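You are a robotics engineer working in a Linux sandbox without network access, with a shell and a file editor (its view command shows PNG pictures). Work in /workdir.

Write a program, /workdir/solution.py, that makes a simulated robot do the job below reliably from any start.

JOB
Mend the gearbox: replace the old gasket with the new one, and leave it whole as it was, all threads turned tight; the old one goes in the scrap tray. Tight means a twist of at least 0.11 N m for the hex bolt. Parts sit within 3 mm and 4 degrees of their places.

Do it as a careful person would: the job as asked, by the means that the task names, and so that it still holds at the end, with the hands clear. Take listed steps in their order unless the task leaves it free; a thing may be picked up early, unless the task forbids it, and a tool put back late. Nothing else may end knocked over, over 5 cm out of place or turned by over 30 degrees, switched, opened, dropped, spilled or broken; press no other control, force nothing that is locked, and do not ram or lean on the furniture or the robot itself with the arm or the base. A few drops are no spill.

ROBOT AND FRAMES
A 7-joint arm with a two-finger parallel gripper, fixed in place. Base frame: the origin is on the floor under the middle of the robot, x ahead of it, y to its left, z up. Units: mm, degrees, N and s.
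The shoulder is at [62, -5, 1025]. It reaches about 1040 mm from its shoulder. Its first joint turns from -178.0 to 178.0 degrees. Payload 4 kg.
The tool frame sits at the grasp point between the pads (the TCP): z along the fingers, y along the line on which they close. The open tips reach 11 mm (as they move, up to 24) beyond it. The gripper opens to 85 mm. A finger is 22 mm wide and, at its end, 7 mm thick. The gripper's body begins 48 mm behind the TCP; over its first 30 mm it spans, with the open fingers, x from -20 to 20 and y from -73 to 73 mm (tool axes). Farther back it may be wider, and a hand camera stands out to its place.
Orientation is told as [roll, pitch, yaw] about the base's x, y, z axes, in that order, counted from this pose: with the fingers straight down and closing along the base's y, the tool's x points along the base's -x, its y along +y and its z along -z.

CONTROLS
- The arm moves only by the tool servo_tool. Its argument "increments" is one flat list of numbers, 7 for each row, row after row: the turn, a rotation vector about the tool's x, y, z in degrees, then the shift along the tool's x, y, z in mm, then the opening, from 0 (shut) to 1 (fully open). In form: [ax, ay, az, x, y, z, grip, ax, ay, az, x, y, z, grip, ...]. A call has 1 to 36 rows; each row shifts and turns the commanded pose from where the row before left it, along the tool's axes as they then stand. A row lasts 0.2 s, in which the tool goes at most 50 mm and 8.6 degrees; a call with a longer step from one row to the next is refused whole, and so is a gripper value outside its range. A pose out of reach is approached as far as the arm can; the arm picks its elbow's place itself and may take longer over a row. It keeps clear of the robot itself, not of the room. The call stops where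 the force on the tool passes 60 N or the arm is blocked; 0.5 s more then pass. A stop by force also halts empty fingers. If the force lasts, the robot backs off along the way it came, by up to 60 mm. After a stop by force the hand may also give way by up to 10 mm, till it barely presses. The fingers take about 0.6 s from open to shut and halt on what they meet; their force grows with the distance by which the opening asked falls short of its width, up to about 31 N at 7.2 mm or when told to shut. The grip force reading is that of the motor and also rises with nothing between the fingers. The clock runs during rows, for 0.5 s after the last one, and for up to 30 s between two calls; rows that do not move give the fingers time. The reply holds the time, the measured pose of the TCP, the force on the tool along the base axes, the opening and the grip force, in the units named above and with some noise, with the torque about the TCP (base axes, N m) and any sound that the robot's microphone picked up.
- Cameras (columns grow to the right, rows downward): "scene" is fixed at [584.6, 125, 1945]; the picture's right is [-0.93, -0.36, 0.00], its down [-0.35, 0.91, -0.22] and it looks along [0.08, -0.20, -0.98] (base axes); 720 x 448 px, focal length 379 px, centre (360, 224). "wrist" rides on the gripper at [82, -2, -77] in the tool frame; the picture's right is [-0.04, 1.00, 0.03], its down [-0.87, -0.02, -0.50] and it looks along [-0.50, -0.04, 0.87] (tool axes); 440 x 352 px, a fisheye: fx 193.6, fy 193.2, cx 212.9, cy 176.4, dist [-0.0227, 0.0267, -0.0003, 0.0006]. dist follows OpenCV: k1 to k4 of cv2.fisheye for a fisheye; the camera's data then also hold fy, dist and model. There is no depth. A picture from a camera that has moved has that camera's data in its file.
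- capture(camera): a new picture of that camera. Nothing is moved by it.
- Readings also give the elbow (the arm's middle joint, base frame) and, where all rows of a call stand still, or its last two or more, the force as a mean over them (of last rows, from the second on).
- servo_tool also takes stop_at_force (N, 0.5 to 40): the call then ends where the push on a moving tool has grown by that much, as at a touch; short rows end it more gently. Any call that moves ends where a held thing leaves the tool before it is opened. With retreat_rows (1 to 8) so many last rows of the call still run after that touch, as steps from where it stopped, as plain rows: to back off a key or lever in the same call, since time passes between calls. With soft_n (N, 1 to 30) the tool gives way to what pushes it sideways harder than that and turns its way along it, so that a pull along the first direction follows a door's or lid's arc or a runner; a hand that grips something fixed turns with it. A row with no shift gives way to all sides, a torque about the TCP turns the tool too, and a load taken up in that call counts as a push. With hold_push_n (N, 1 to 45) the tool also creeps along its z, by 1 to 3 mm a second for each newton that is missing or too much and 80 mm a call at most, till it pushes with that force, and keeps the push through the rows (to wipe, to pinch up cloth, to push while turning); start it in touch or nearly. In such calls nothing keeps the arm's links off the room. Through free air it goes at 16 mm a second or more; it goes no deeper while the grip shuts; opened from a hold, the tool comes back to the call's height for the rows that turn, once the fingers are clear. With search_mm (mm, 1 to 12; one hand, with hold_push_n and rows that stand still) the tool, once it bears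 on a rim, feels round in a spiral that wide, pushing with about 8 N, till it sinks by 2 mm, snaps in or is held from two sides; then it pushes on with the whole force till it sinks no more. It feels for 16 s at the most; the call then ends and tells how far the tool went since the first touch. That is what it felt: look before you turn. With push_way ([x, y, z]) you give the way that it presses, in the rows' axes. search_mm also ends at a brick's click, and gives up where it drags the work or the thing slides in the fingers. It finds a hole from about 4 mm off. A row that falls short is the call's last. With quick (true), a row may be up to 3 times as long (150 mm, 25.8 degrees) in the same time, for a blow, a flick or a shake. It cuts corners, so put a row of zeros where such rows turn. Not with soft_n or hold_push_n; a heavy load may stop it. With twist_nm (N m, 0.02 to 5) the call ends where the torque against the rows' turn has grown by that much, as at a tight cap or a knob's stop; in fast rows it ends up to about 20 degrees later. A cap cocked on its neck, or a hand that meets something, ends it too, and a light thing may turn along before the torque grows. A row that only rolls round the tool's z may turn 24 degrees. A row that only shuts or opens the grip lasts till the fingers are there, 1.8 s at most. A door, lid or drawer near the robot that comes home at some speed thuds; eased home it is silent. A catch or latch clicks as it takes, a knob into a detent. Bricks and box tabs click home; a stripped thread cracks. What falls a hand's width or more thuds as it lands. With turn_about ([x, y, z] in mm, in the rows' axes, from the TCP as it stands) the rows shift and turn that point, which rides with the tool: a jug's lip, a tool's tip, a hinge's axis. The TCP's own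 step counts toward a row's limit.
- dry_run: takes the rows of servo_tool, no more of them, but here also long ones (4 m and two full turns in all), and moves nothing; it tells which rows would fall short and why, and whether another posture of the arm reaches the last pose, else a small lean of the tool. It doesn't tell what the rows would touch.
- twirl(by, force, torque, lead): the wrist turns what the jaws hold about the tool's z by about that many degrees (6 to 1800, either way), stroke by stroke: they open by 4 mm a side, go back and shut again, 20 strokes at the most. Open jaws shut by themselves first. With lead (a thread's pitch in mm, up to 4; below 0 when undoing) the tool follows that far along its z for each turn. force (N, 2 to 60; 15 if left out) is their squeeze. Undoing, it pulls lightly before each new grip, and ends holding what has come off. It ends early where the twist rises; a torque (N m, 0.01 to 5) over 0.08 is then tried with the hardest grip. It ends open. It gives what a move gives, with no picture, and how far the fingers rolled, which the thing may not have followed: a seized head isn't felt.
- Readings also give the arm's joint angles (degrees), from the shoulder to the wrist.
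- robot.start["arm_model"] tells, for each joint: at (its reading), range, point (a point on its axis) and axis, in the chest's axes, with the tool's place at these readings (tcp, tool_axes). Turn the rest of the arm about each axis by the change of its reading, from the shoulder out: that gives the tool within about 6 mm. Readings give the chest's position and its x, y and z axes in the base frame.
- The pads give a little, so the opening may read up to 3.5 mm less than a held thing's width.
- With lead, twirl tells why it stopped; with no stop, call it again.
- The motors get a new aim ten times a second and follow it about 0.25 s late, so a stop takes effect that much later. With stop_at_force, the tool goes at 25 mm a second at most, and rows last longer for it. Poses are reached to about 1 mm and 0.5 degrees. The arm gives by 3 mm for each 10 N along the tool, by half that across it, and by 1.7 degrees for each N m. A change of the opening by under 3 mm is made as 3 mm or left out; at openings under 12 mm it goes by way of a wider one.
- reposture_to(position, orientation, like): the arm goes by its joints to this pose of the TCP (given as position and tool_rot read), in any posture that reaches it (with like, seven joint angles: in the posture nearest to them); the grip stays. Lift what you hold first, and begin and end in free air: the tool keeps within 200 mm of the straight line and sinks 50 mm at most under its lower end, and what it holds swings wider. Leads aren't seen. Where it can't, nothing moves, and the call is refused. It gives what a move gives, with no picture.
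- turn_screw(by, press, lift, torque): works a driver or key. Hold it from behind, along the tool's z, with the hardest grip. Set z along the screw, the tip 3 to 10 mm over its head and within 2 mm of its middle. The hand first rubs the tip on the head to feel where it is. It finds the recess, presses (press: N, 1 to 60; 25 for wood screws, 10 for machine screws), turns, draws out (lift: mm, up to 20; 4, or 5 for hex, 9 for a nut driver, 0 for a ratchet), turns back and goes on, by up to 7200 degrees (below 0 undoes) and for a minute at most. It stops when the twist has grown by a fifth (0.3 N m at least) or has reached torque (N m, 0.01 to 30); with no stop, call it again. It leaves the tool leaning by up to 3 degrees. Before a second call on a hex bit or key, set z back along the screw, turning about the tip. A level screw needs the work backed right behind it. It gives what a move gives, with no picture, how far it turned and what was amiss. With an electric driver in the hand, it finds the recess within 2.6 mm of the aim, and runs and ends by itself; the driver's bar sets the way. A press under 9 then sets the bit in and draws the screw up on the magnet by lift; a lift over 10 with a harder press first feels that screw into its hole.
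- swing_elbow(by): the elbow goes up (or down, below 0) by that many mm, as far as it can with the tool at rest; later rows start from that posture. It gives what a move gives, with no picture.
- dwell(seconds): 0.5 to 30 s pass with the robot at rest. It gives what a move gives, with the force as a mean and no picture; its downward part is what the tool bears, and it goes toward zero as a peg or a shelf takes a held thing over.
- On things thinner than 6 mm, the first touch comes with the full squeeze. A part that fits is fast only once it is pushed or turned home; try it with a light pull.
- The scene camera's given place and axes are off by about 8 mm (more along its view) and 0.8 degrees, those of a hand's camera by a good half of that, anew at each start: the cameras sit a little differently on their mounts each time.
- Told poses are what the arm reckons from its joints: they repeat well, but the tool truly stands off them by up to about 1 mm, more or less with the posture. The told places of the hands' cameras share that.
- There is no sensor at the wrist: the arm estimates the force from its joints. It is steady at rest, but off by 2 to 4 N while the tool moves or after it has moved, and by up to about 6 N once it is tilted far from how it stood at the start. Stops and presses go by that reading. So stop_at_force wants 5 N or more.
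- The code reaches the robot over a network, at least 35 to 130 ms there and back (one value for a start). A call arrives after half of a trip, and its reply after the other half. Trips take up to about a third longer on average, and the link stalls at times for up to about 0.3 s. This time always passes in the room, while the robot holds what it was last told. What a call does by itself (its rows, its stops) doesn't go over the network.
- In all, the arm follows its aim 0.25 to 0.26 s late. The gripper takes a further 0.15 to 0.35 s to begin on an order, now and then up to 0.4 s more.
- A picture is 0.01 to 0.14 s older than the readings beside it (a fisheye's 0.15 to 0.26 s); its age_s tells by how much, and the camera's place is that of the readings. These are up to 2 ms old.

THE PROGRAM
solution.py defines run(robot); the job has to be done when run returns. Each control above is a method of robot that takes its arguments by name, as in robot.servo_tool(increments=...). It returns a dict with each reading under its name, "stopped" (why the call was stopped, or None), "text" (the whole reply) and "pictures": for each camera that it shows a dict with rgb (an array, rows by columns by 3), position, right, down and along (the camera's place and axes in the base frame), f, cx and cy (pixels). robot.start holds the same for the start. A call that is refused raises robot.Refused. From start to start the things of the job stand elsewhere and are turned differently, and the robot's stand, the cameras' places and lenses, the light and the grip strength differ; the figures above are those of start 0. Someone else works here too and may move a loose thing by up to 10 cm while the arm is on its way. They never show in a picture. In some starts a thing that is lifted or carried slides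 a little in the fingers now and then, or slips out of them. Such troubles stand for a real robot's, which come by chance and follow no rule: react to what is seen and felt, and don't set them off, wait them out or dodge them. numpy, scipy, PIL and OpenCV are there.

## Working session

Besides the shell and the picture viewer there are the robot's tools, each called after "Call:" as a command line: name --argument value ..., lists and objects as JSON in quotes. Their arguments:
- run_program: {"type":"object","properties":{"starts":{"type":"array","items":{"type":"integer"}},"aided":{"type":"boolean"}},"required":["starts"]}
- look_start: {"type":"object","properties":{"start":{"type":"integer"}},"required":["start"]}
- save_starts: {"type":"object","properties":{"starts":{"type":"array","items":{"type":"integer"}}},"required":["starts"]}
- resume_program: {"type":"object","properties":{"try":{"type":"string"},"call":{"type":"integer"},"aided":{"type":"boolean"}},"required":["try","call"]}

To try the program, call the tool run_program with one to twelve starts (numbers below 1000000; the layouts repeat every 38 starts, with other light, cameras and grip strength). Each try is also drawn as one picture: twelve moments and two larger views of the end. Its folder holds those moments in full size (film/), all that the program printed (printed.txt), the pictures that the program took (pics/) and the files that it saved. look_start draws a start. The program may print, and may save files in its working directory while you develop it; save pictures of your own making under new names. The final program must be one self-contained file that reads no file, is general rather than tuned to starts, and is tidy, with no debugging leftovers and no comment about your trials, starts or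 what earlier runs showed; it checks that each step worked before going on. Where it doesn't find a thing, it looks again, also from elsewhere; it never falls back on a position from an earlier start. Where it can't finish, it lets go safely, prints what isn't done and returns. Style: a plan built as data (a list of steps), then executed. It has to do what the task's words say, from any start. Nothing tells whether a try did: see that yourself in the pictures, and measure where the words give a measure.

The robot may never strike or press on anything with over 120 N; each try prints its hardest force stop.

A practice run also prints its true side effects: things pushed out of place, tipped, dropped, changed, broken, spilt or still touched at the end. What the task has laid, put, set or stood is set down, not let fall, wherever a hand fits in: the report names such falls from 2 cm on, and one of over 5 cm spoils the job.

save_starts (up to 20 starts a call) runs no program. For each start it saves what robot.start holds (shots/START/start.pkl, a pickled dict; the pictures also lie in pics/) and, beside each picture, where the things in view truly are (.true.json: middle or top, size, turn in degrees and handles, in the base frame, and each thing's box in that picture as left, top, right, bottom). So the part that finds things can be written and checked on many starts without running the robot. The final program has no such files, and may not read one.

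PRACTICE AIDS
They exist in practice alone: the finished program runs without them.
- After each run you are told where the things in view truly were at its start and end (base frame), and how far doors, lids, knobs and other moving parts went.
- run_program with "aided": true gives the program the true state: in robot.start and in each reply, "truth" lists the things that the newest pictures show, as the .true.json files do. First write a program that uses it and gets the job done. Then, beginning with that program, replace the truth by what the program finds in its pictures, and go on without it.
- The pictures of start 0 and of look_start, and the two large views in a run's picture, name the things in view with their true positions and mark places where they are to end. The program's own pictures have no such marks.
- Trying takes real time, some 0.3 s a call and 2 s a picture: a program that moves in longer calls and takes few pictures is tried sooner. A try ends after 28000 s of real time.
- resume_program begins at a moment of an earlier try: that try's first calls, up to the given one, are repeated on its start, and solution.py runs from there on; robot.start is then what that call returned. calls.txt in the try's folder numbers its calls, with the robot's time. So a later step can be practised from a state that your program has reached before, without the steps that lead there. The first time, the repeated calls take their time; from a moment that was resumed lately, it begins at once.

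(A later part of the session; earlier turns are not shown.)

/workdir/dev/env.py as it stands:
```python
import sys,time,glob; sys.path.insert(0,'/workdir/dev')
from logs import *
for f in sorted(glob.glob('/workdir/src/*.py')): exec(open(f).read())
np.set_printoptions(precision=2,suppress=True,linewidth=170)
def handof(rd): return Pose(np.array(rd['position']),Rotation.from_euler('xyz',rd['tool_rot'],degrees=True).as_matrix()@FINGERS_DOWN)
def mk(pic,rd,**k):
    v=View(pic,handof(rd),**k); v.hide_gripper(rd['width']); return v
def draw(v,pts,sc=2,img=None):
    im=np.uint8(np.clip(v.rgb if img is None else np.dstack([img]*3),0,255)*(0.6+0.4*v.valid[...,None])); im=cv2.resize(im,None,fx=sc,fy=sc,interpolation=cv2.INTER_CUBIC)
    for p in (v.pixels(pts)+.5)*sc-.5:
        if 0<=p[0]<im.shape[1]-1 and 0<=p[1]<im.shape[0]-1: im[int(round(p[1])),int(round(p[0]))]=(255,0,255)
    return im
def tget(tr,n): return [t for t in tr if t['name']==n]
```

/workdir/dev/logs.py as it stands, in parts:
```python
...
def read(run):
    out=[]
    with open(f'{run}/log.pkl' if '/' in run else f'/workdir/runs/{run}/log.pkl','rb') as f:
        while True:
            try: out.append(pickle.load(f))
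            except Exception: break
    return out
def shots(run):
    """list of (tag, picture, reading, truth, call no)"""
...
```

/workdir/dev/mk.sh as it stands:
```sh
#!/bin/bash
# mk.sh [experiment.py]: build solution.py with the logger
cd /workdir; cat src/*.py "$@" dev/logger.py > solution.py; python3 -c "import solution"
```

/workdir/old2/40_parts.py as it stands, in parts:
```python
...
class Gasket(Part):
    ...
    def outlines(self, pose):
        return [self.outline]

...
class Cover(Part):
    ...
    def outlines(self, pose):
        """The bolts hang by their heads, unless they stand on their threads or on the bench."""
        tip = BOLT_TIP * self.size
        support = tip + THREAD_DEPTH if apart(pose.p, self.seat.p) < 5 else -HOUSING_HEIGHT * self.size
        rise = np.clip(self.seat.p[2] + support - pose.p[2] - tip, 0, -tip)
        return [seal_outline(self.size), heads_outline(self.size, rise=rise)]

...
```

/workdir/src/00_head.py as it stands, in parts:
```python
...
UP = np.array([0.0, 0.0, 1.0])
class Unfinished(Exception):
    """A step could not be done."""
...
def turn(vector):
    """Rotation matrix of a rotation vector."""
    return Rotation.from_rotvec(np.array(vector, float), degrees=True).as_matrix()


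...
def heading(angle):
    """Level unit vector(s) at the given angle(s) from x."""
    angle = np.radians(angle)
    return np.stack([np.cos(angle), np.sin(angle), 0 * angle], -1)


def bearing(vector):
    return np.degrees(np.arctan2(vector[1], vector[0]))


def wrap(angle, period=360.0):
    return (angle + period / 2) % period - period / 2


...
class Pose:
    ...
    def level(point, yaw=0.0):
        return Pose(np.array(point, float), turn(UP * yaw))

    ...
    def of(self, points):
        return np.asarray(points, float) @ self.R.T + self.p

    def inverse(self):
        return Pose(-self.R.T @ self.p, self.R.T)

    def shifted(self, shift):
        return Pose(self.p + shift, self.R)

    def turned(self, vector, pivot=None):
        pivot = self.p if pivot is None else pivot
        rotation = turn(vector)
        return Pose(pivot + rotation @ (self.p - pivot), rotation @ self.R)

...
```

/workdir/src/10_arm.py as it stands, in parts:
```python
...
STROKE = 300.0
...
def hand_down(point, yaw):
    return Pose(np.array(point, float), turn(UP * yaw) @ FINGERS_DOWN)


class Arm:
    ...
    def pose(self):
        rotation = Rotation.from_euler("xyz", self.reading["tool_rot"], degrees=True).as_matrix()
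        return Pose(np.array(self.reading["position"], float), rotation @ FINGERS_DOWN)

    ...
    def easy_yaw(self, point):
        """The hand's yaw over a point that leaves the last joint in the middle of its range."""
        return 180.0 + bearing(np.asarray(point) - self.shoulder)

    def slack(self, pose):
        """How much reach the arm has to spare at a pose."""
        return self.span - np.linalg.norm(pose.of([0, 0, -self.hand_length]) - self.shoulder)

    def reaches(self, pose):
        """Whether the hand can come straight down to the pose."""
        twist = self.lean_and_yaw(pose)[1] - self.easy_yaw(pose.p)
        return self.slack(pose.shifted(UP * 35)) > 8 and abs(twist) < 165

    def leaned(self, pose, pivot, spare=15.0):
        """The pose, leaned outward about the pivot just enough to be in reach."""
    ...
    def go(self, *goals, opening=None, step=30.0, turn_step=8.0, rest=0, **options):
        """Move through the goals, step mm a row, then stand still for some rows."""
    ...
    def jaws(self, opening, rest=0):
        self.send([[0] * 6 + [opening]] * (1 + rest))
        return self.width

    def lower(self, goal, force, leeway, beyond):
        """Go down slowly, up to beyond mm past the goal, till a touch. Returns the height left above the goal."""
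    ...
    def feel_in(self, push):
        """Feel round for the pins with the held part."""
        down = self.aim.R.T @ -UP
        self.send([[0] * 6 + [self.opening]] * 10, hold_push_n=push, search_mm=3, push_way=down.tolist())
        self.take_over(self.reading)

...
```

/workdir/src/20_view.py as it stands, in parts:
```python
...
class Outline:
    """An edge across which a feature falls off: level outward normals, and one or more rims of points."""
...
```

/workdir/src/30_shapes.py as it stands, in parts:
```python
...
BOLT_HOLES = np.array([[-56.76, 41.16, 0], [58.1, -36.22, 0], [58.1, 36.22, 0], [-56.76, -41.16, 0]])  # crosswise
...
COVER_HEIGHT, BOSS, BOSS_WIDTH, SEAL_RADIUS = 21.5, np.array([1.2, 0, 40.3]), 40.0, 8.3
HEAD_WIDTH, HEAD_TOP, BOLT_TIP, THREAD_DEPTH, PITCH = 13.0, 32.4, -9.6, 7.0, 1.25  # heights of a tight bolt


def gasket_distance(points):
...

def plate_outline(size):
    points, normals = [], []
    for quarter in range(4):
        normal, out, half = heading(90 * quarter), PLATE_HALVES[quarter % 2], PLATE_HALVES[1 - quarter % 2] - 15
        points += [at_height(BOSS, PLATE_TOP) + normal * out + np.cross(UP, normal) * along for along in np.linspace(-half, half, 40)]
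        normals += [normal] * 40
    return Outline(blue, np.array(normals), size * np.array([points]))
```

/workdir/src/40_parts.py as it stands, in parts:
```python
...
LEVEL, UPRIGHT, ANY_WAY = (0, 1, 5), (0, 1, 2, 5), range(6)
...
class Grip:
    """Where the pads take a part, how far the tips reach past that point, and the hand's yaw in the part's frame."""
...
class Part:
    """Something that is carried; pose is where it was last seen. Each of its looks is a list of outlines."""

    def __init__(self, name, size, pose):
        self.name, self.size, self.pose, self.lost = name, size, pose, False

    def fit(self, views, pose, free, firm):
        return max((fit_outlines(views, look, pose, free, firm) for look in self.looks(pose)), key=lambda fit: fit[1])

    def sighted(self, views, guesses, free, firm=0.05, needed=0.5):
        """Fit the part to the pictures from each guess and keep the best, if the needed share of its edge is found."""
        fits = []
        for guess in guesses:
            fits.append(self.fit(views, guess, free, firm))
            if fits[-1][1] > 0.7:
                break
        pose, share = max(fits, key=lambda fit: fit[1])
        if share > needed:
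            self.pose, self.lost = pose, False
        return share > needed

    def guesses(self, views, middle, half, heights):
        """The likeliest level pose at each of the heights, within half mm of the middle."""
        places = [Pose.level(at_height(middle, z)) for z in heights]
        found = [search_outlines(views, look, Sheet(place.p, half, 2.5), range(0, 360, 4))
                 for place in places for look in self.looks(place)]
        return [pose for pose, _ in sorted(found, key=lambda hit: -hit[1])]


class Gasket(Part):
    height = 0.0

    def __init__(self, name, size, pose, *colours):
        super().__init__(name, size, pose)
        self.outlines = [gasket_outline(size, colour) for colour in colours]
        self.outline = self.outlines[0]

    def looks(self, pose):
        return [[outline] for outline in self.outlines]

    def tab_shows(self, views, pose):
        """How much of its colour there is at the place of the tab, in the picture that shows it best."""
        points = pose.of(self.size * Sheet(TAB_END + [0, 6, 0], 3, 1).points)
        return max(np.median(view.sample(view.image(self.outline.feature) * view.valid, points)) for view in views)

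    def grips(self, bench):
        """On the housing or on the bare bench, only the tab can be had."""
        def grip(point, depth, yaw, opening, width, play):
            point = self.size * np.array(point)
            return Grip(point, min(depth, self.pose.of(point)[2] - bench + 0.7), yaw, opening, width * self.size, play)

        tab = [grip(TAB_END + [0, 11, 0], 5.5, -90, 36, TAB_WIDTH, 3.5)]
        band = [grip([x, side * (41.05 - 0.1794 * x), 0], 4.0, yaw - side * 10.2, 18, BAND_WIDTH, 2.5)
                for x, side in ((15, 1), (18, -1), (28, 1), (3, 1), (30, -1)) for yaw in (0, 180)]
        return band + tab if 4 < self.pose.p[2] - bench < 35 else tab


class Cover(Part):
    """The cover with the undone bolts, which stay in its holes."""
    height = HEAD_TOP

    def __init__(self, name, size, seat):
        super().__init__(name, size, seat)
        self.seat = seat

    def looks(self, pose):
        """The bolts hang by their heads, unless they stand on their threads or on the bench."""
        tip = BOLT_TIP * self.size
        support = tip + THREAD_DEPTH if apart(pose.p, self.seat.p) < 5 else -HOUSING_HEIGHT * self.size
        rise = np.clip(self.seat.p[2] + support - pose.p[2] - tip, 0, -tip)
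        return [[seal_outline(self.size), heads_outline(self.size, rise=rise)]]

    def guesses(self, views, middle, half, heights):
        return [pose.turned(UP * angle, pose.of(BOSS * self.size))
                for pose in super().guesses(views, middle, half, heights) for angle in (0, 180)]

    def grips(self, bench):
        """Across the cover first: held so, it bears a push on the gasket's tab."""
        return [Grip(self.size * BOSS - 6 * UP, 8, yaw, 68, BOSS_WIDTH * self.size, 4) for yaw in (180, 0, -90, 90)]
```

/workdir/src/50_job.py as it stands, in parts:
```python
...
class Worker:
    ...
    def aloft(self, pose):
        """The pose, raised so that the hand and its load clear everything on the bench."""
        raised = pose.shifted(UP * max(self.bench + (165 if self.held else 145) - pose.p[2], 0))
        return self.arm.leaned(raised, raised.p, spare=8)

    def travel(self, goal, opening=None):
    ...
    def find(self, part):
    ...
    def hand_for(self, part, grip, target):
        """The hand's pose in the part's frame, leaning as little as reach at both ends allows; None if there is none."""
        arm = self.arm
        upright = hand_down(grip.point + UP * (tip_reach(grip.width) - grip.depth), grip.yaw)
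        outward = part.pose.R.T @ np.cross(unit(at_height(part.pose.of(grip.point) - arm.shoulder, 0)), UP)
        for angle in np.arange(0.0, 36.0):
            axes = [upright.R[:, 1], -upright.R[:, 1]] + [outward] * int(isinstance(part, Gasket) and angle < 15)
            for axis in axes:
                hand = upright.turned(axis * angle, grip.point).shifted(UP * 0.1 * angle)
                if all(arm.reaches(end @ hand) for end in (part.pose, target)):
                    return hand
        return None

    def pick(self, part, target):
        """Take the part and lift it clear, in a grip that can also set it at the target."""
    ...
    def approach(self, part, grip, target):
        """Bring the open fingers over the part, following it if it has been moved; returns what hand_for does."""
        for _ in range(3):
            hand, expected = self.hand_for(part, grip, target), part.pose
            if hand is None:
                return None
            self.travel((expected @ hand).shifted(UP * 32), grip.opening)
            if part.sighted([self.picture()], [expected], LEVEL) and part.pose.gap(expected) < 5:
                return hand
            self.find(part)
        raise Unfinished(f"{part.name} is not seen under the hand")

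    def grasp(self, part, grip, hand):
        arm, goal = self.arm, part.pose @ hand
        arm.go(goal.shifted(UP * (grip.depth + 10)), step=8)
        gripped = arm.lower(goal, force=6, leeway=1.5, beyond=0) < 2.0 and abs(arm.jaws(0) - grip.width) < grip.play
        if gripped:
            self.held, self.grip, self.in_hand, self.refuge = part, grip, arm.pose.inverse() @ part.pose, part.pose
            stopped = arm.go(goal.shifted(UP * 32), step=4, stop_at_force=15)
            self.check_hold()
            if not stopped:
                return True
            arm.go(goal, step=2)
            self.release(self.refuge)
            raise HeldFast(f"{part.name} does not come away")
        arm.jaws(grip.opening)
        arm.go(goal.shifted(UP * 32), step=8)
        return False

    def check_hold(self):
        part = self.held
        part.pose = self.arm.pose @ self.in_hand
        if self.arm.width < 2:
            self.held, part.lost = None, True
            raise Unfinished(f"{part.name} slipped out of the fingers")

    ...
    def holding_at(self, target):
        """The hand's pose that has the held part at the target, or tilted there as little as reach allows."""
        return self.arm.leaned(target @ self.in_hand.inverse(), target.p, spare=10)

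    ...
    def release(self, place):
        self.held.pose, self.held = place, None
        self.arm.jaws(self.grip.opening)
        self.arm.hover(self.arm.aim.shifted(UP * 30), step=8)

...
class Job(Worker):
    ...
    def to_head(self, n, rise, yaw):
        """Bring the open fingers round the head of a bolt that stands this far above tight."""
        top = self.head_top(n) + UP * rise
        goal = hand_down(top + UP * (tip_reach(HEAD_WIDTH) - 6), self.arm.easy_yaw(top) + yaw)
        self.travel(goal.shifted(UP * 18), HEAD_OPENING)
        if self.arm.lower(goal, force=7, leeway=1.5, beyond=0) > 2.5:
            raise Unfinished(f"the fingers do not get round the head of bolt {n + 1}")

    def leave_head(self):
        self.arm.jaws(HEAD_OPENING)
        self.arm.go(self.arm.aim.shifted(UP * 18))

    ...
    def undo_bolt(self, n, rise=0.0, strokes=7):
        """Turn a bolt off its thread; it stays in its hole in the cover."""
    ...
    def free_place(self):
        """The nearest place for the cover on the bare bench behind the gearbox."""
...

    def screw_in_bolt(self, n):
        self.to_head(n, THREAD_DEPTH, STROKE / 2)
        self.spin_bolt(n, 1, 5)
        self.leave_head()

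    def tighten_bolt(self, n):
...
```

View /workdir/tmp/a.png

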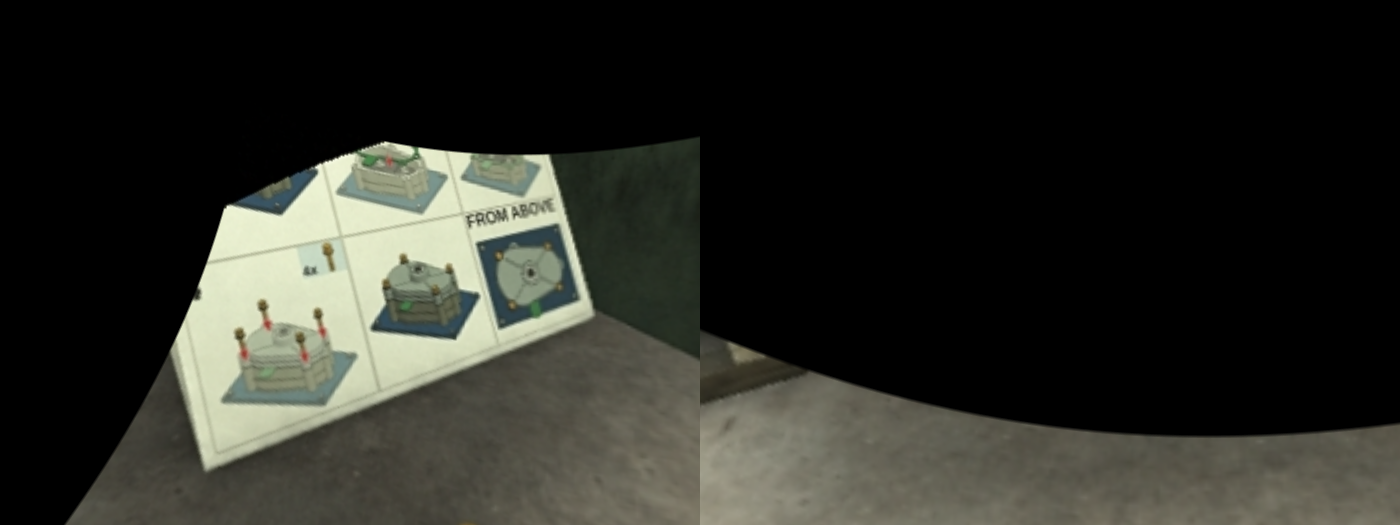

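```bash
cd /workdir && python3 - <<'E'
def sub(f,a,b,n=1):
    s=open(f).read(); assert s.count(a)==n,(f,a,s.count(a)); open(f,'w').write(s.replace(a,b))
S,P,J,A='src/30_shapes.py','src/40_parts.py','src/50_job.py','src/10_arm.py'
sub(S,'''# heights of a tight bolt
''','''# heights of a tight bolt
LYING_BOLT = Pose(UP * 3.0, turn([0, 80.5, 0]))  # its tip and axis (z), when it lies on the bench along x
''')
sub(S,'''def plate_outline(size):''','''def lying_bolt_outline(size):
    sides = [(along, 3.0) for along in np.arange(1, 29, 1.5)] + [(along, 7.0) for along in range(34, 42)]
    rings = [(along, radius, way) for along, radius in sides for way in (90, -90)] + 3 * [(0, 2.5, 180), (42, 6.5, 0)]
    rims = [[UP * along + radius * heading(angle) for along, radius, _ in rings] for angle in range(0, 360, 15)]
    return Outline(brassy, heading([way for *_, way in rings]), size * LYING_BOLT.of(rims))


def plate_outline(size):''')
s=open(P).read()
open(P,'w').write(s+'''class StrayBolt(Part):
    """A bolt that has come out of the cover and lies on the bench."""

    def looks(self, pose):
        return [[lying_bolt_outline(self.size)]]

    def fit(self, views, pose, free, firm):
        return super().fit(views, pose, LEVEL, firm)

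    def guesses(self, views, middle, half, heights):
        return super().guesses(views, middle, half, [self.pose.p[2]])

    def grips(self, bench):
        """By the head, with the pads' edge just clear of its flange."""
        return [Grip(LYING_BOLT.of(UP * 35) * self.size + [11, 0, 0], 6.5, yaw, 27, HEAD_WIDTH * self.size, 4) for yaw in (180, 0)]

    def standing(self, tip, side):
        """Its pose when upright, with what lay uppermost facing the given bearing."""
        return Pose.level(tip, side + 180) @ Pose(LYING_BOLT.p * self.size, LYING_BOLT.R).inverse()


''')
sub(A,"return self.slack(pose.shifted(UP * 35)) > 8 and abs(twist) < 165","return self.slack(pose.shifted(UP * 35)) > 8 and abs(twist) < 165 and pose.R[2, 2] < 0 and pose.R[2, 0] > -0.6")
sub(A,'"""Whether the hand can come straight down to the pose."""','"""Whether the hand can come straight down to the pose, with wrist and camera above the fingers."""')
sub(J,"[outward] * int(isinstance(part, Gasket) and angle < 15)","[outward] * int(angle < part.side_lean)")
sub(P,'''Each of its looks is a list of outlines."""
''','''Each of its looks is a list of outlines."""
    height = 0.0
    side_lean = 15.0  # how far the hand may lean toward one finger in taking it
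''')
sub(P,'''class Gasket(Part):
    height = 0.0

''','''class Gasket(Part):
''')
sub(P,"    height = HEAD_TOP\n","    height, side_lean = HEAD_TOP, 0.0\n")
sub(J,"self.travel((expected @ hand).shifted(UP * 32), grip.opening)","self.travel((expected @ hand).shifted(UP * max(32, self.bench + 48 - expected.of(grip.point)[2])), grip.opening)")
sub(J,'''        arm, goal = self.arm, part.pose @ hand
        arm.go(goal.shifted(UP * (grip.depth + 10)), step=8)
''','''        arm, goal, above = self.arm, part.pose @ hand, self.arm.aim
        arm.go(goal.shifted(UP * (grip.depth + 10)), step=5, stop_at_force=10)
''')
sub(J,'''        arm.go(goal.shifted(UP * 32), step=8)
        return False''','''        arm.go(above, step=8)
        return False''')
sub(J,'''    def screw_in_bolt(self, n):
        self.to_head(n, THREAD_DEPTH, STROKE / 2)
''','''    def put_bolt_back(self, n):
        """Find a stray bolt and stand it in its hole, with the hand lying over to the side, away from the cover."""
        arm, mouth = self.arm, self.seat.of(self.size * (BOLT_HOLES[n] + UP * COVER_HEIGHT))
        bolt = StrayBolt(f"bolt {n + 1}", self.size, self.aside)
        inward = arm.easy_yaw(mouth)
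        target = bolt.standing(mouth - UP * 14, inward + np.copysign(55, wrap(bearing(mouth - self.seat.p) - inward)))
        self.find(bolt)
        if all(self.hand_for(bolt, grip, target) is None for grip in bolt.grips(self.bench)):
            self.turn_bolt_round(bolt)
        self.pick(bolt, target)
        self.travel(self.holding_at(target).shifted(UP * 22))
        if arm.lower(self.holding_at(target), force=6, leeway=6, beyond=0) > 6:
            arm.feel_in(push=7)
        self.check_hold()
        if bolt.pose.p[2] > target.p[2] + 8:
            raise Unfinished(f"{bolt.name} does not go into its hole")
        self.release(target)

    def turn_bolt_round(self, bolt):
        """Lay a stray bolt with its head half toward the robot."""
        inward = self.arm.easy_yaw(bolt.pose.p)
        place = Pose.level(self.aside.p, inward + np.copysign(60, wrap(bolt.pose.yaw - inward)))
        self.pick(bolt, bolt.pose)
        self.travel(self.holding_at(place).shifted(UP * 40))
        self.arm.lower(self.holding_at(place), force=6, leeway=20, beyond=10)
        self.release(place)
        self.find(bolt)

    def screw_in_bolt(self, n):
        self.to_head(n, THREAD_DEPTH, STROKE / 2)
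        if self.arm.jaws(0) < 4:
            self.leave_head()
            self.put_bolt_back(n)
            self.to_head(n, THREAD_DEPTH, STROKE / 2)
''')
E
cat > tmp/ex23.py <<'E'

def _lose(job):
    rng=np.random.default_rng(int(job.seat.p[0]*10)); n=job._n=int(rng.integers(4)); arm=job.arm
    job.aside=job.free_place(); job.undo_bolt(n)
    job.to_head(n,THREAD_DEPTH,0); arm.jaws(0); arm.go(arm.aim.shifted(UP*40),step=4)
    p=job.aside.p+np.r_[rng.uniform(-40,40,2),0]+UP*70
    h=hand_down(p,arm.easy_yaw(p)).turned(heading(rng.uniform(0,360))*15); h=arm.leaned(h,p)
    arm.go(job.aloft(arm.aim),job.aloft(h),h); arm.jaws(30,rest=10); print('n',n)
def _again(job):
    n=int(np.random.default_rng(int(job.seat.p[0]*10)).integers(4))
    job.screw_in_bolt(n); job.tighten_bolt(n)
PLAN=PLAN[:4]+[('lose',_lose),('again',_again)]+PLAN[-1:]
ATTEMPTS=2
E
dev/mk.sh tmp/ex23.py; cat > tmp/t20.py <<'E'
exec(open('/workdir/dev/env.py').read())
Q=lambda p:Pose(np.array(p[0]),np.array(p[1]))
run='046_start116'; st=[kw['state'] for n,kw,r in read(run) if n=='note' and kw['kind']=='step'][-1]; K=dict(mount=np.array(st['mount']),white=np.array(st['white']))
S={s[4]:s for s in shots(run)}; ims=[]
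for ns in ((224,226),(228,230),(232,)):
    V=[mk(S[n][1],S[n][2],**K) for n in ns]; b=StrayBolt('b',st['size'],Pose.level([860,-40,st['bench']]))
    t=time.time(); g=b.guesses(V,b.pose.p,230,[]); p,sh=b.fit(V,g[0],LEVEL,0.05); print(g[0].p,g[0].yaw,p.of(LYING_BOLT.of(UP*21)*b.size),p.yaw,sh,time.time()-t)
E
python3 tmp/t20.py
```

```text
[850.    12.5  798.11] 68.00000000000001 [855.67  33.89 804.8 ] 79.32414464208028 0.5583333333333333 0.312636137008667
[845.    15.   798.11] 64.0 [855.95  34.28 804.8 ] 79.47372033563097 0.5083333333333333 0.2996175289154053
[855.   165.   798.11] 156.0 [833.71 176.08 804.8 ] 151.2699664679107 0.31666666666666665 0.29236912727355957
```

```bash
cd /workdir && ls && wc -l src/*.py && cat src/00_head.py src/10_arm.py
```

```text
dev
old1
old2
pics
runs
shots
solution.py
src
start0
tmp
  115 src/00_head.py
  177 src/10_arm.py
  237 src/20_view.py
   64 src/30_shapes.py
  118 src/40_parts.py
  551 src/50_job.py
 1262 total
"""Replace the gasket of a gearbox: bolts undone, cover off, gaskets swapped, cover on, bolts tight.

Units are mm, degrees, N and s. The hand camera does the seeing; its mount is calibrated on the new gasket.
"""
from dataclasses import dataclass
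from itertools import product
from typing import Callable

import cv2
import numpy as np
from scipy import ndimage
from scipy.optimize import least_squares
from scipy.spatial.transform import Rotation

UP = np.array([0.0, 0.0, 1.0])


class Unfinished(Exception):
    """A step could not be done."""


# ---------------------------------------------------------------- geometry

def turn(vector):
    """Rotation matrix of a rotation vector."""
    return Rotation.from_rotvec(np.array(vector, float), degrees=True).as_matrix()


def turn_vector(matrix):
    return Rotation.from_matrix(matrix).as_rotvec(degrees=True)


def unit(vector):
    vector = np.asarray(vector, float)
    return vector / (np.linalg.norm(vector, axis=-1, keepdims=True) + 1e-12)


def heading(angle):
    """Level unit vector(s) at the given angle(s) from x."""
    angle = np.radians(angle)
    return np.stack([np.cos(angle), np.sin(angle), 0 * angle], -1)


def bearing(vector):
    return np.degrees(np.arctan2(vector[1], vector[0]))


def wrap(angle, period=360.0):
    return (angle + period / 2) % period - period / 2


def apart(a, b):
    """Level distance between points."""
    return np.linalg.norm(np.asarray(a)[..., :2] - np.asarray(b)[..., :2], axis=-1)


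def at_height(point, z):
    return np.array([point[0], point[1], z], float)


def swing(a, b):
    """The shortest rotation vector that takes direction a to direction b."""
    axis = np.cross(a, b)
    return unit(axis) * np.degrees(np.arctan2(np.linalg.norm(axis), np.dot(a, b)))


@dataclass(frozen=True)
class Pose:
    p: np.ndarray
    R: np.ndarray

    @staticmethod
    def level(point, yaw=0.0):
        return Pose(np.array(point, float), turn(UP * yaw))

    def __matmul__(self, other):
        return Pose(self.of(other.p), self.R @ other.R)

    def of(self, points):
        return np.asarray(points, float) @ self.R.T + self.p

    def inverse(self):
        return Pose(-self.R.T @ self.p, self.R.T)

    def shifted(self, shift):
        return Pose(self.p + shift, self.R)

    def turned(self, vector, pivot=None):
        pivot = self.p if pivot is None else pivot
        rotation = turn(vector)
        return Pose(pivot + rotation @ (self.p - pivot), rotation @ self.R)

    def nudged(self, step):
        """Shifted by step[:3] and turned by step[3:6], both in its own axes."""
        return self @ Pose(np.asarray(step[:3], float), turn(step[3:6]))

    def freed(self, axes, values):
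        """Nudged along only some of those six axes."""
        step = np.zeros(6)
        step[list(axes)] = values
        return self.nudged(step)

    def gap(self, other):
        """The distance to another pose, a degree counting as a millimetre."""
        return np.hypot(np.linalg.norm(other.p - self.p), np.linalg.norm(turn_vector(self.R.T @ other.R)))

    @property
    def yaw(self):
        return bearing(self.R[:, 0])

    @property
    def tilt(self):
        return np.linalg.norm(swing(UP, self.R[:, 2]))


# ---------------------------------------------------------------- the arm

FINGERS_DOWN = np.diag([-1.0, 1.0, -1.0])
FULL_OPENING = 85.0
MAX_ROWS = 36
STROKE = 300.0


def tip_reach(opening):
    """How far the finger tips stand beyond the TCP: they swing on links as the jaws shut."""
    return 24.0 - 13.0 * (max(opening - 10.0, 0.0) / 75.0) ** 2


def hand_down(point, yaw):
    return Pose(np.array(point, float), turn(UP * yaw) @ FINGERS_DOWN)


class Arm:
    """Absolute moves on top of servo_tool, which only takes steps from the pose last commanded."""

    def __init__(self, robot):
        self.robot = robot
        self.reading = robot.start
        self.aim = self.pose
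        self.settled_readings = 1
        self.opening = FULL_OPENING
        model = robot.start["arm_model"]
        joints = np.array(model["point"])
        self.shoulder = np.array(robot.start["chest position"]) + at_height(joints[0], joints[1][2])
        self.span = np.linalg.norm(joints[3] - joints[1]) + np.linalg.norm(joints[5] - joints[3])
        self.hand_length = np.linalg.norm(model["tcp"] - joints[5])

    @property
    def pose(self):
        rotation = Rotation.from_euler("xyz", self.reading["tool_rot"], degrees=True).as_matrix()
        return Pose(np.array(self.reading["position"], float), rotation @ FINGERS_DOWN)

    @property
    def width(self):
        return self.reading["width"]

    def easy_yaw(self, point):
        """The hand's yaw over a point that leaves the last joint in the middle of its range."""
        return 180.0 + bearing(np.asarray(point) - self.shoulder)

    def slack(self, pose):
        """How much reach the arm has to spare at a pose."""
        return self.span - np.linalg.norm(pose.of([0, 0, -self.hand_length]) - self.shoulder)

    def reaches(self, pose):
        """Whether the hand can come straight down to the pose, with wrist and camera above the fingers."""
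        twist = self.lean_and_yaw(pose)[1] - self.easy_yaw(pose.p)
        return self.slack(pose.shifted(UP * 35)) > 8 and abs(twist) < 165 and pose.R[2, 2] < 0 and pose.R[2, 0] > -0.6

    def leaned(self, pose, pivot, spare=15.0):
        """The pose, leaned outward about the pivot just enough to be in reach."""
        axis = np.cross(unit(at_height(pivot - self.shoulder, 0)), UP)
        for angle in np.arange(0.0, 45.0, 0.5):
            leaning = pose.turned(axis * angle, pivot)
            if self.slack(leaning) >= spare:
                break
        return leaning

    def lean_and_yaw(self, pose):
        """The yaw counts on past a half turn where the last joint now does."""
        lean = swing(-UP, pose.R[:, 2])
        yaw = bearing((turn(-lean) @ pose.R @ FINGERS_DOWN)[:, 0])
        near = self.easy_yaw(pose.p) + (self.reading["joint angles"][-1] if pose is self.aim else 0.0)
        return lean, near + wrap(yaw - near)

    def path(self, start, goal, step, turn_step):
        """Poses on the straight way to the goal, turning the way round that the wrist can."""
        (lean0, yaw0), (lean1, yaw1) = self.lean_and_yaw(start), self.lean_and_yaw(goal)
        angle = np.linalg.norm(lean1 - lean0) + abs(yaw1 - yaw0)
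        count = int(max(np.linalg.norm(goal.p - start.p) / step, angle / turn_step)) + 1
        return [hand_down(start.p + t * (goal.p - start.p), yaw0 + t * (yaw1 - yaw0)).turned(lean0 + t * (lean1 - lean0))
                for t in np.arange(1, count + 1) / count]

    def send(self, rows, **options):
        """Run rows of [turn, shift, opening]; returns why they were stopped, or None."""
        for first in range(0, len(rows), MAX_ROWS):
            chunk = rows[first:first + MAX_ROWS]
            way = [self.aim]
            for row in chunk:
                way.append(way[-1].nudged([*row[3:6], *row[:3]]))
            flat = [float(value) for row in chunk for value in (*row[:6], row[6] / FULL_OPENING)]
            self.reading = self.robot.servo_tool(increments=flat, **options)
            self.aim, self.opening = way[-1], chunk[-1][6]
            if self.reading["stopped"] or np.linalg.norm(self.pose.p - self.aim.p) > 12:
                self.resume_from(way)
                return self.reading["stopped"] or "the pose was not reached"
        return None

    def resume_from(self, way):
        """After a stop, the commanded pose lies on the way, as far along as the tool got."""
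        here = self.pose
        fine = [Pose(a.p + t * (b.p - a.p), a.R @ turn(t * turn_vector(a.R.T @ b.R)))
                for a, b in zip(way, way[1:]) for t in np.linspace(0, 1, 13)]
        misses = [here.gap(pose) for pose in fine]
        self.aim, self.settled_readings = (fine[int(np.argmin(misses))], 3) if min(misses) < 3 else (here, 1)

    def go(self, *goals, opening=None, step=30.0, turn_step=8.0, rest=0, **options):
        """Move through the goals, step mm a row, then stand still for some rows."""
        opening = self.opening if opening is None else opening
        rows, aim = [], self.aim
        for goal in goals:
            for pose in self.path(aim, goal, step, turn_step):
                change = aim.inverse() @ pose
                shift, spin = np.round(change.p, 1), np.round(turn_vector(change.R), 1)
                rows.append([*spin, *shift, opening])
                aim = aim.nudged([*shift, *spin])
        return self.send(rows + [[0] * 6 + [opening]] * rest, **options)

    def hover(self, *goals, **options):
        """Move through free air and come to rest; the reading there corrects the reckoned aim."""
        stopped = self.go(*goals, rest=3, **options)
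        if not stopped:
            self.settled_readings += 1
            miss = self.aim.inverse() @ self.pose
            miss = np.r_[miss.p, turn_vector(miss.R)]
            gain = 1.0 if np.linalg.norm(miss) > 3 else max(1 / self.settled_readings, 0.1)
            self.aim = self.aim.nudged(gain * miss)
        return stopped

    def jaws(self, opening, rest=0):
        self.send([[0] * 6 + [opening]] * (1 + rest))
        return self.width

    def lower(self, goal, force, leeway, beyond):
        """Go down slowly, up to beyond mm past the goal, till a touch. Returns the height left above the goal."""
        for _ in range(4):
            before = self.pose.p[2]
            touched = self.go(goal.shifted(-UP * beyond), step=1.5, stop_at_force=force)
            left = self.pose.p[2] - goal.p[2]
            if not touched or left < leeway or before - self.pose.p[2] < 1.5:
                break
        return left

    def feel_in(self, push):
        """Feel round for the pins with the held part."""
        down = self.aim.R.T @ -UP
        self.send([[0] * 6 + [self.opening]] * 10, hold_push_n=push, search_mm=3, push_way=down.tolist())
        self.take_over(self.reading)

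    def spin(self, way, opening):
        """One stroke: shut, roll by STROKE while following the thread (way 1 is clockwise), open and roll back."""
        turning = [[0, 0, way * STROKE / 15, 0, 0, way * sink, 0] for sink in (0.1, 0.1, 0.0) * 5]
        back = [[0, 0, -way * STROKE / 15, 0, 0, 0, opening]] * 15
        stopped = self.send([[0] * 7] + turning)
        empty = "the fingers found no head" if self.width < 4 else None
        return stopped or self.send([[0] * 6 + [opening]] + back) or empty

    def tug(self, opening):
        """Draw a bolt off the end of its thread, so little that it does not catch again. Returns the pull that it bore."""
        start = self.aim
        raised = start.shifted(UP * 2.5)
        self.jaws(0)
        self.go(raised, raised, raised.turned(UP * 60), rest=6)
        pulling = self.reading["contact_force"][2]
        self.jaws(opening, rest=6)
        pull = self.reading["contact_force"][2] - pulling
        self.go(start)
        return pull

    def twirl(self, **arguments):
        self.take_over(self.robot.twirl(**arguments))
        return self.reading["stopped"] or ""

    def take_over(self, reading):
        self.reading = reading
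        self.aim, self.settled_readings = self.pose, 1

    def reposture(self, pose, joints):
        angles = Rotation.from_matrix(pose.R @ FINGERS_DOWN).as_euler("xyz", degrees=True)
        self.take_over(self.robot.reposture_to(position=pose.p.tolist(), orientation=angles.tolist(), like=joints))
```

```bash
cd /workdir && cat src/20_view.py src/30_shapes.py
```

```text
# ---------------------------------------------------------------- pictures

class View:
    """One picture with its camera; colours are given relative to the bench's."""

    def __init__(self, picture, hand=None, mount=np.zeros(6), white=np.ones(3)):
        left, _, right = np.linalg.svd(np.array([picture[k] for k in ("right", "down", "along")], float).T)
        self.told = Pose(np.array(picture["position"], float), left @ right)
        self.hand = hand
        self.focal = np.array([picture["f"], picture.get("fy", picture["f"])])
        self.centre = np.array([picture["cx"], picture["cy"]])
        self.fisheye = picture["dist"] if picture.get("model") == "fisheye" else None
        self.raw = np.asarray(picture["rgb"], np.float32)
        self.valid = np.ones(self.raw.shape[:2], np.float32)
        self.correct(mount, white)

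    def correct(self, mount, white):
        self.camera = self.told.nudged(mount)
        self.rgb = self.raw / np.float32(white / np.mean(white))
        self.images = {}

    def image(self, feature):
        if feature not in self.images:
            self.images[feature] = np.float32(feature(self))
        return self.images[feature]

    def stretch(self, angle):
        return np.polyval([*self.fisheye[::-1], 1.0], angle ** 2)

    def pixels(self, points, camera=None):
        q = (camera or self.camera).inverse().of(points)
        if self.fisheye is None:
            return q[..., :2] / np.maximum(q[..., 2:], 1.0) * self.focal + self.centre
        radius = np.hypot(q[..., 0], q[..., 1]) + 1e-9
        angle = np.arctan2(radius, q[..., 2])
        return q[..., :2] * (angle * self.stretch(angle) / radius)[..., None] * self.focal + self.centre

    def rays(self, pixels):
        flat = (np.asarray(pixels, float) - self.centre) / self.focal
        radius = np.linalg.norm(flat, axis=-1, keepdims=True) + 1e-12
        angle = np.arctan(radius)
        if self.fisheye is not None:
            angles = np.linspace(0, 1.7, 1000)
            angle = np.interp(radius, angles * self.stretch(angles), angles)
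        return np.concatenate([flat / radius * np.sin(angle), np.cos(angle)], -1) @ self.camera.R.T

    def on_level(self, pixels, z):
        rays = self.rays(pixels)
        return self.camera.p + rays * (z - self.camera.p[2]) / np.minimum(rays[..., 2:], -1e-3)

    def sample(self, image, points):
        """The image's values where the points show; 0 outside of it."""
        pixels = np.float32(self.pixels(points))
        sheet = pixels.reshape(-1, pixels.shape[-2] if pixels.ndim > 1 else 1, 2)
        values = cv2.remap(np.float32(image), sheet[..., 0], sheet[..., 1], cv2.INTER_LINEAR)
        return values.reshape(pixels.shape[:-1] + image.shape[2:])

    def hide(self, corners):
        """Mark what a convex body with these corners covers as not seen."""
        outline = cv2.convexHull(np.int32(np.round(np.clip(self.pixels(corners), -2000, 2000))).reshape(-1, 2))
        cv2.fillConvexPoly(self.valid, outline, 0.0)

    def hide_gripper(self, opening):
        rows, columns = np.indices(self.valid.shape)
        self.valid[np.hypot(columns - self.centre[0], rows - self.centre[1]) > 1.1 * self.focal[0]] = 0
        half, tip = opening / 2, tip_reach(opening)
        for side in (-1, 1):
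            for depth, inner, outer, back, front in ((12, half - 0.7, half + 9, tip - 38, tip + 1),
                                                     (14, half, half + 19, tip - 60, tip - 22),
                                                     (20, half, half + 36, -45, tip - 38),
                                                     (22, 0, 70, -65, -44)):
                self.hide(self.hand.of([[x, side * y, z] for x in (-depth, 0, depth)
                                        for y in np.linspace(inner, outer, 3) for z in (back, front)]))

    def ratio(self, a, b):
        """Log ratio of two colour channels."""
        return np.log((self.rgb[..., a] + 6) / (self.rgb[..., b] + 6))


def ramp(values, low, high):
    return np.float32(np.clip((values - low) / (high - low), 0, 1))


def green(view):
    return (view.rgb[..., 1] - view.rgb[..., 0] - np.maximum(view.rgb[..., 2] - view.rgb[..., 1] - 10, 0)) / 60


def blue(view):
    return 2 * np.minimum(view.ratio(2, 0), 0.4 + 2 * view.ratio(2, 1))


def less_red(view):
    return 1.1 * view.ratio(1, 2) - 2 * view.ratio(0, 1)


def red(view):
    return np.minimum(view.ratio(0, 1), -less_red(view))


def rusty(view):
    return 2 * np.clip(view.ratio(0, 2), -0.1, 0.5) - 3 * np.maximum(view.ratio(0, 1) - 0.45, 0)


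def brassy(view):
    return ramp(view.ratio(1, 2), 0.1, 0.55) * (1 - ramp(view.ratio(0, 1), 0.6, 0.9))


def dark(view):
    return -np.sqrt(view.rgb.mean(-1) / 25)


class Sheet:
    """A level square grid of points, onto which pictures are spread."""

    def __init__(self, middle, half, cell):
        steps = np.arange(-int(half / cell), int(half / cell) + 1) * cell
        self.points = np.asarray(middle, float) + np.stack([*np.meshgrid(steps, steps), np.zeros((len(steps),) * 2)], -1)
        self.cell = cell

    def spread(self, views, feature):
        """The feature's mean over the views that see each point, and the number of those views."""
        seen = np.array([view.sample(view.valid, self.points) for view in views])
        values = np.array([view.sample(view.image(feature), self.points) for view in views])
        return np.float32((values * seen).sum(0) / np.maximum(seen.sum(0), 0.5)), seen.sum(0)

    def patches(self, mask, bridge=0.0):
        """The points of each connected patch of the mask, largest first; gaps up to bridge mm are closed."""
        size = 2 * int(bridge / self.cell / 2) + 1
        closed = cv2.morphologyEx(np.uint8(mask), cv2.MORPH_CLOSE, np.ones((size, size), np.uint8))
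        labels, _ = ndimage.label(closed)
        found = [self.points[box][labels[box] == n + 1] for n, box in enumerate(ndimage.find_objects(labels))]
        return sorted(found, key=len, reverse=True)


def rectangle(points):
    """Pose (x along the long side) and size of the smallest rectangle round level points."""
    middle, size, angle = cv2.minAreaRect(np.float32(points[:, :2]))
    return Pose.level([*middle, points[0, 2]], angle + 90 * (size[0] < size[1])), np.sort(size)[::-1]


@dataclass(frozen=True)
class Outline:
    """An edge across which a feature falls off: level outward normals, and one or more rims of points."""
    feature: Callable
    normals: np.ndarray
    rims: np.ndarray

    def seen_from(self, eye):
        """For each normal, the point of the rim that stands out farthest."""
        out = ((self.rims - eye) * self.normals).sum(-1) / (eye[2] - self.rims[..., 2])
        return self.rims[out.argmax(0), np.arange(len(self.normals))]


def search_outlines(views, outlines, sheet, yaws):
    """The level pose on the sheet where a body's edges show best, and how well they do, from 0 to 1."""
    half = int(max(apart(outline.rims, np.zeros(3)).max() for outline in outlines) / sheet.cell) + 1
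    falls = [falling_ways(views, outline.feature, sheet, outline.rims[..., 2].mean()) for outline in outlines]
    best = None, -1.0
    for yaw in yaws:
        spin, score = turn(UP * yaw).T, 0.0
        for outline, fall in zip(outlines, falls):
            columns, rows = np.int32(np.round(outline.rims.mean(0) @ spin / sheet.cell))[:, :2].T + half
            for image, part in zip(fall, (outline.normals @ spin).T):
                template = np.zeros((2 * half + 1,) * 2, np.float32)
                np.add.at(template, (rows, columns), part / len(part) / len(outlines))
                score = score + cv2.filter2D(image, -1, template, borderType=cv2.BORDER_CONSTANT)
        if score.max() > best[1]:
            best = Pose.level(sheet.points.reshape(-1, 3)[score.argmax()], yaw), score.max()
    return best


def falling_ways(views, feature, sheet, height):
    """The x and y parts of the direction in which the feature falls off, at a height above the sheet."""
    falls, count = 0.0, 0.0
    for view in views:
        points = sheet.points + UP * height
        image = cv2.GaussianBlur(view.sample(view.image(feature), points), (0, 0), 1.5 / sheet.cell)
        seen = cv2.erode(view.sample(view.valid, points), np.ones((5, 5)))
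        fall = -np.array(np.gradient(image, sheet.cell)[::-1])
        falls, count = falls + seen * fall / (np.linalg.norm(fall, axis=0) + 0.05), count + seen
    return np.float32(falls / np.maximum(count, 1.0))


def find_edges(view, image, points, normals, search):
    """Where the image falls off most, within search mm along each outward normal.

    Returns which points were in sight, which of them have an edge, and its pixel.
    """
    offsets = np.linspace(-1, 1, 31) * (search + 1.0)
    spacing = offsets[1] - offsets[0]
    lines = points[:, None] + normals[:, None] * offsets[:, None]
    in_sight = view.sample(view.valid, lines).min(1) > 0.9
    fall = -ndimage.gaussian_filter1d(view.sample(image, lines), 0.5 / spacing, axis=1, order=1, mode="nearest") / spacing
    peak = (fall * np.exp(-0.5 * (offsets / search) ** 2))[:, 2:-2].argmax(1) + 2
    near = np.abs(offsets - offsets[peak, None]) < 1.3
    height = np.where(near, fall, 0).max(1)
    weight = np.where(near, np.maximum(fall - 0.5 * height[:, None], 0), 0) + 1e-9
    edges = points + normals * ((weight @ offsets) / weight.sum(1))[:, None]
    return in_sight, in_sight & (height > 0.05), view.pixels(edges)


def match_outlines(views, outlines, pose, search):
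    """Pairs of a body's edge points and the pixels of edges near them; also how many points were in sight."""
    matches, visible = [], 0
    for view, outline in product(views, outlines):
        points, normals = outline.seen_from(pose.inverse().of(view.camera.p)), outline.normals
        in_sight, found, pixels = find_edges(view, view.image(outline.feature), pose.of(points), normals @ pose.R.T, search)
        along = unit(view.pixels(pose.of(points + 0.1 * np.cross(UP, normals))) - view.pixels(pose.of(points)))
        matches.append((view, points[found], pixels[found], along[found][:, ::-1] * [1, -1]))
        visible += in_sight.sum()
    return matches, visible


def edge_misses(matches, pose, grow=1.0, mount=None):
    """Distances in pixels from the body's edges to those found."""
    return np.concatenate([
        ((view.pixels(pose.of(points * grow), None if mount is None else view.told.nudged(mount)) - pixels) * across).sum(1)
        for view, points, pixels, across in matches])


def fit_outlines(views, outlines, pose, free, firm=0.05):
    """Fit a body's edges to the pictures, moving it along its free axes; firm holds it to the pose given.

    Returns the pose and the share of the visible edge that was found in its place.
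    """
    share = 0.0
    for search in (6, 3, 2, 1.5):
        matches, visible = match_outlines(views, outlines, pose, search)
        if sum(len(match[1]) for match in matches) < 12:
            return pose, 0.0
        fit = least_squares(lambda values: np.r_[edge_misses(matches, pose.freed(free, values)), firm * values],
                            np.zeros(len(free)), loss="cauchy", f_scale=search / 3, max_nfev=30)
        pose = pose.freed(free, fit.x)
        share = np.sum(np.abs(edge_misses(matches, pose)) < 1.0) / max(visible, 40)
    return pose, share


# ---------------------------------------------------------------- the parts' shapes
# Gearbox, cover and gaskets share one frame: on the gasket's upper face, x toward the small end, the tab toward -y.
# All lengths are multiplied by the size that is measured.

BOLT_HOLES = np.array([[-56.76, 41.16, 0], [58.1, -36.22, 0], [58.1, 36.22, 0], [-56.76, -41.16, 0]])  # crosswise
PIN_HOLES = np.array([[-19.63, 47.27, 0], [75.13, 0, 0]])
BAND_WIDTH, GASKET_THICKNESS, TAB_WIDTH, TAB_END = 7.9, 1.5, 22.8, np.array([-9.7, -72.9, 0])
HOUSING_HEIGHT, PLATE_TOP, PLATE_HALVES = 53.5, -48.0, (98.7, 70.1)
COVER_HEIGHT, BOSS, BOSS_WIDTH, SEAL_RADIUS = 21.5, np.array([1.2, 0, 40.3]), 40.0, 8.3
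HEAD_WIDTH, HEAD_TOP, BOLT_TIP, THREAD_DEPTH, PITCH = 13.0, 32.4, -9.6, 7.0, 1.25  # heights of a tight bolt
LYING_BOLT = Pose(UP * 3.0, turn([0, 80.5, 0]))  # its tip and axis (z), when it lies on the bench along x


def gasket_distance(points):
    """Signed distance to the gasket's edge: an egg-shaped band with a tab and six eyes."""
    x, y = points[..., 0], points[..., 1]
    big, small, slope = -24.53, 38.73, 0.1766
    core = np.clip(x - np.abs(y) * slope / np.sqrt(1 - slope ** 2), big, small)
    egg = np.hypot(x - core, y) - 48.68 + slope * (core - big)
    across, along = np.abs(x + 9.68) - 4.5, np.abs(y + 51.45) - 14.55
    tab = np.hypot(np.maximum(across, 0), np.maximum(along, 0)) + np.minimum(np.maximum(across, along), 0) - 6.9
    to_hole = apart(points[..., None, :], np.r_[BOLT_HOLES, PIN_HOLES]).min(-1)
    band = np.maximum(np.minimum(egg, tab), -egg - BAND_WIDTH)
    return np.maximum(np.minimum(band, to_hole - 9.2), 4.1 - to_hole)


def gasket_outline(size, colour):
    points = Sheet(np.zeros(3), 95, 1.5).points.reshape(-1, 3)
    points = points[np.abs(gasket_distance(points)) < 0.5]
    normals = unit(np.stack([gasket_distance(points + e) - gasket_distance(points - e) for e in 0.05 * np.eye(3)], -1))
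    return Outline(colour, normals, size * (points - normals * gasket_distance(points)[:, None])[None])


def round_outline(size, feature, middles, rims):
    """Upright round things, with rims of the given heights and radii."""
    normals = np.tile(heading(np.arange(0, 360, 10)), (len(middles), 1))
    middles = np.repeat(middles, 36, axis=0)
    return Outline(feature, normals, size * np.array([middles + UP * z + radius * normals for z, radius in rims]))


def seal_outline(size):
    return round_outline(size, dark, [BOSS], [(0, SEAL_RADIUS)])


def heads_outline(size, holes=BOLT_HOLES, rise=0.0):
    return round_outline(size, brassy, holes + UP * rise / size, [(COVER_HEIGHT + 0.5, 7.9), (HEAD_TOP, 6.8)])


def lying_bolt_outline(size):
    sides = [(along, 3.0) for along in np.arange(1, 29, 1.5)] + [(along, 7.0) for along in range(34, 42)]
    rings = [(along, radius, way) for along, radius in sides for way in (90, -90)] + 3 * [(0, 2.5, 180), (42, 6.5, 0)]
    rims = [[UP * along + radius * heading(angle) for along, radius, _ in rings] for angle in range(0, 360, 15)]
    return Outline(brassy, heading([way for *_, way in rings]), size * LYING_BOLT.of(rims))


def plate_outline(size):
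    points, normals = [], []
    for quarter in range(4):
        normal, out, half = heading(90 * quarter), PLATE_HALVES[quarter % 2], PLATE_HALVES[1 - quarter % 2] - 15
        points += [at_height(BOSS, PLATE_TOP) + normal * out + np.cross(UP, normal) * along for along in np.linspace(-half, half, 40)]
        normals += [normal] * 40
    return Outline(blue, np.array(normals), size * np.array([points]))
```

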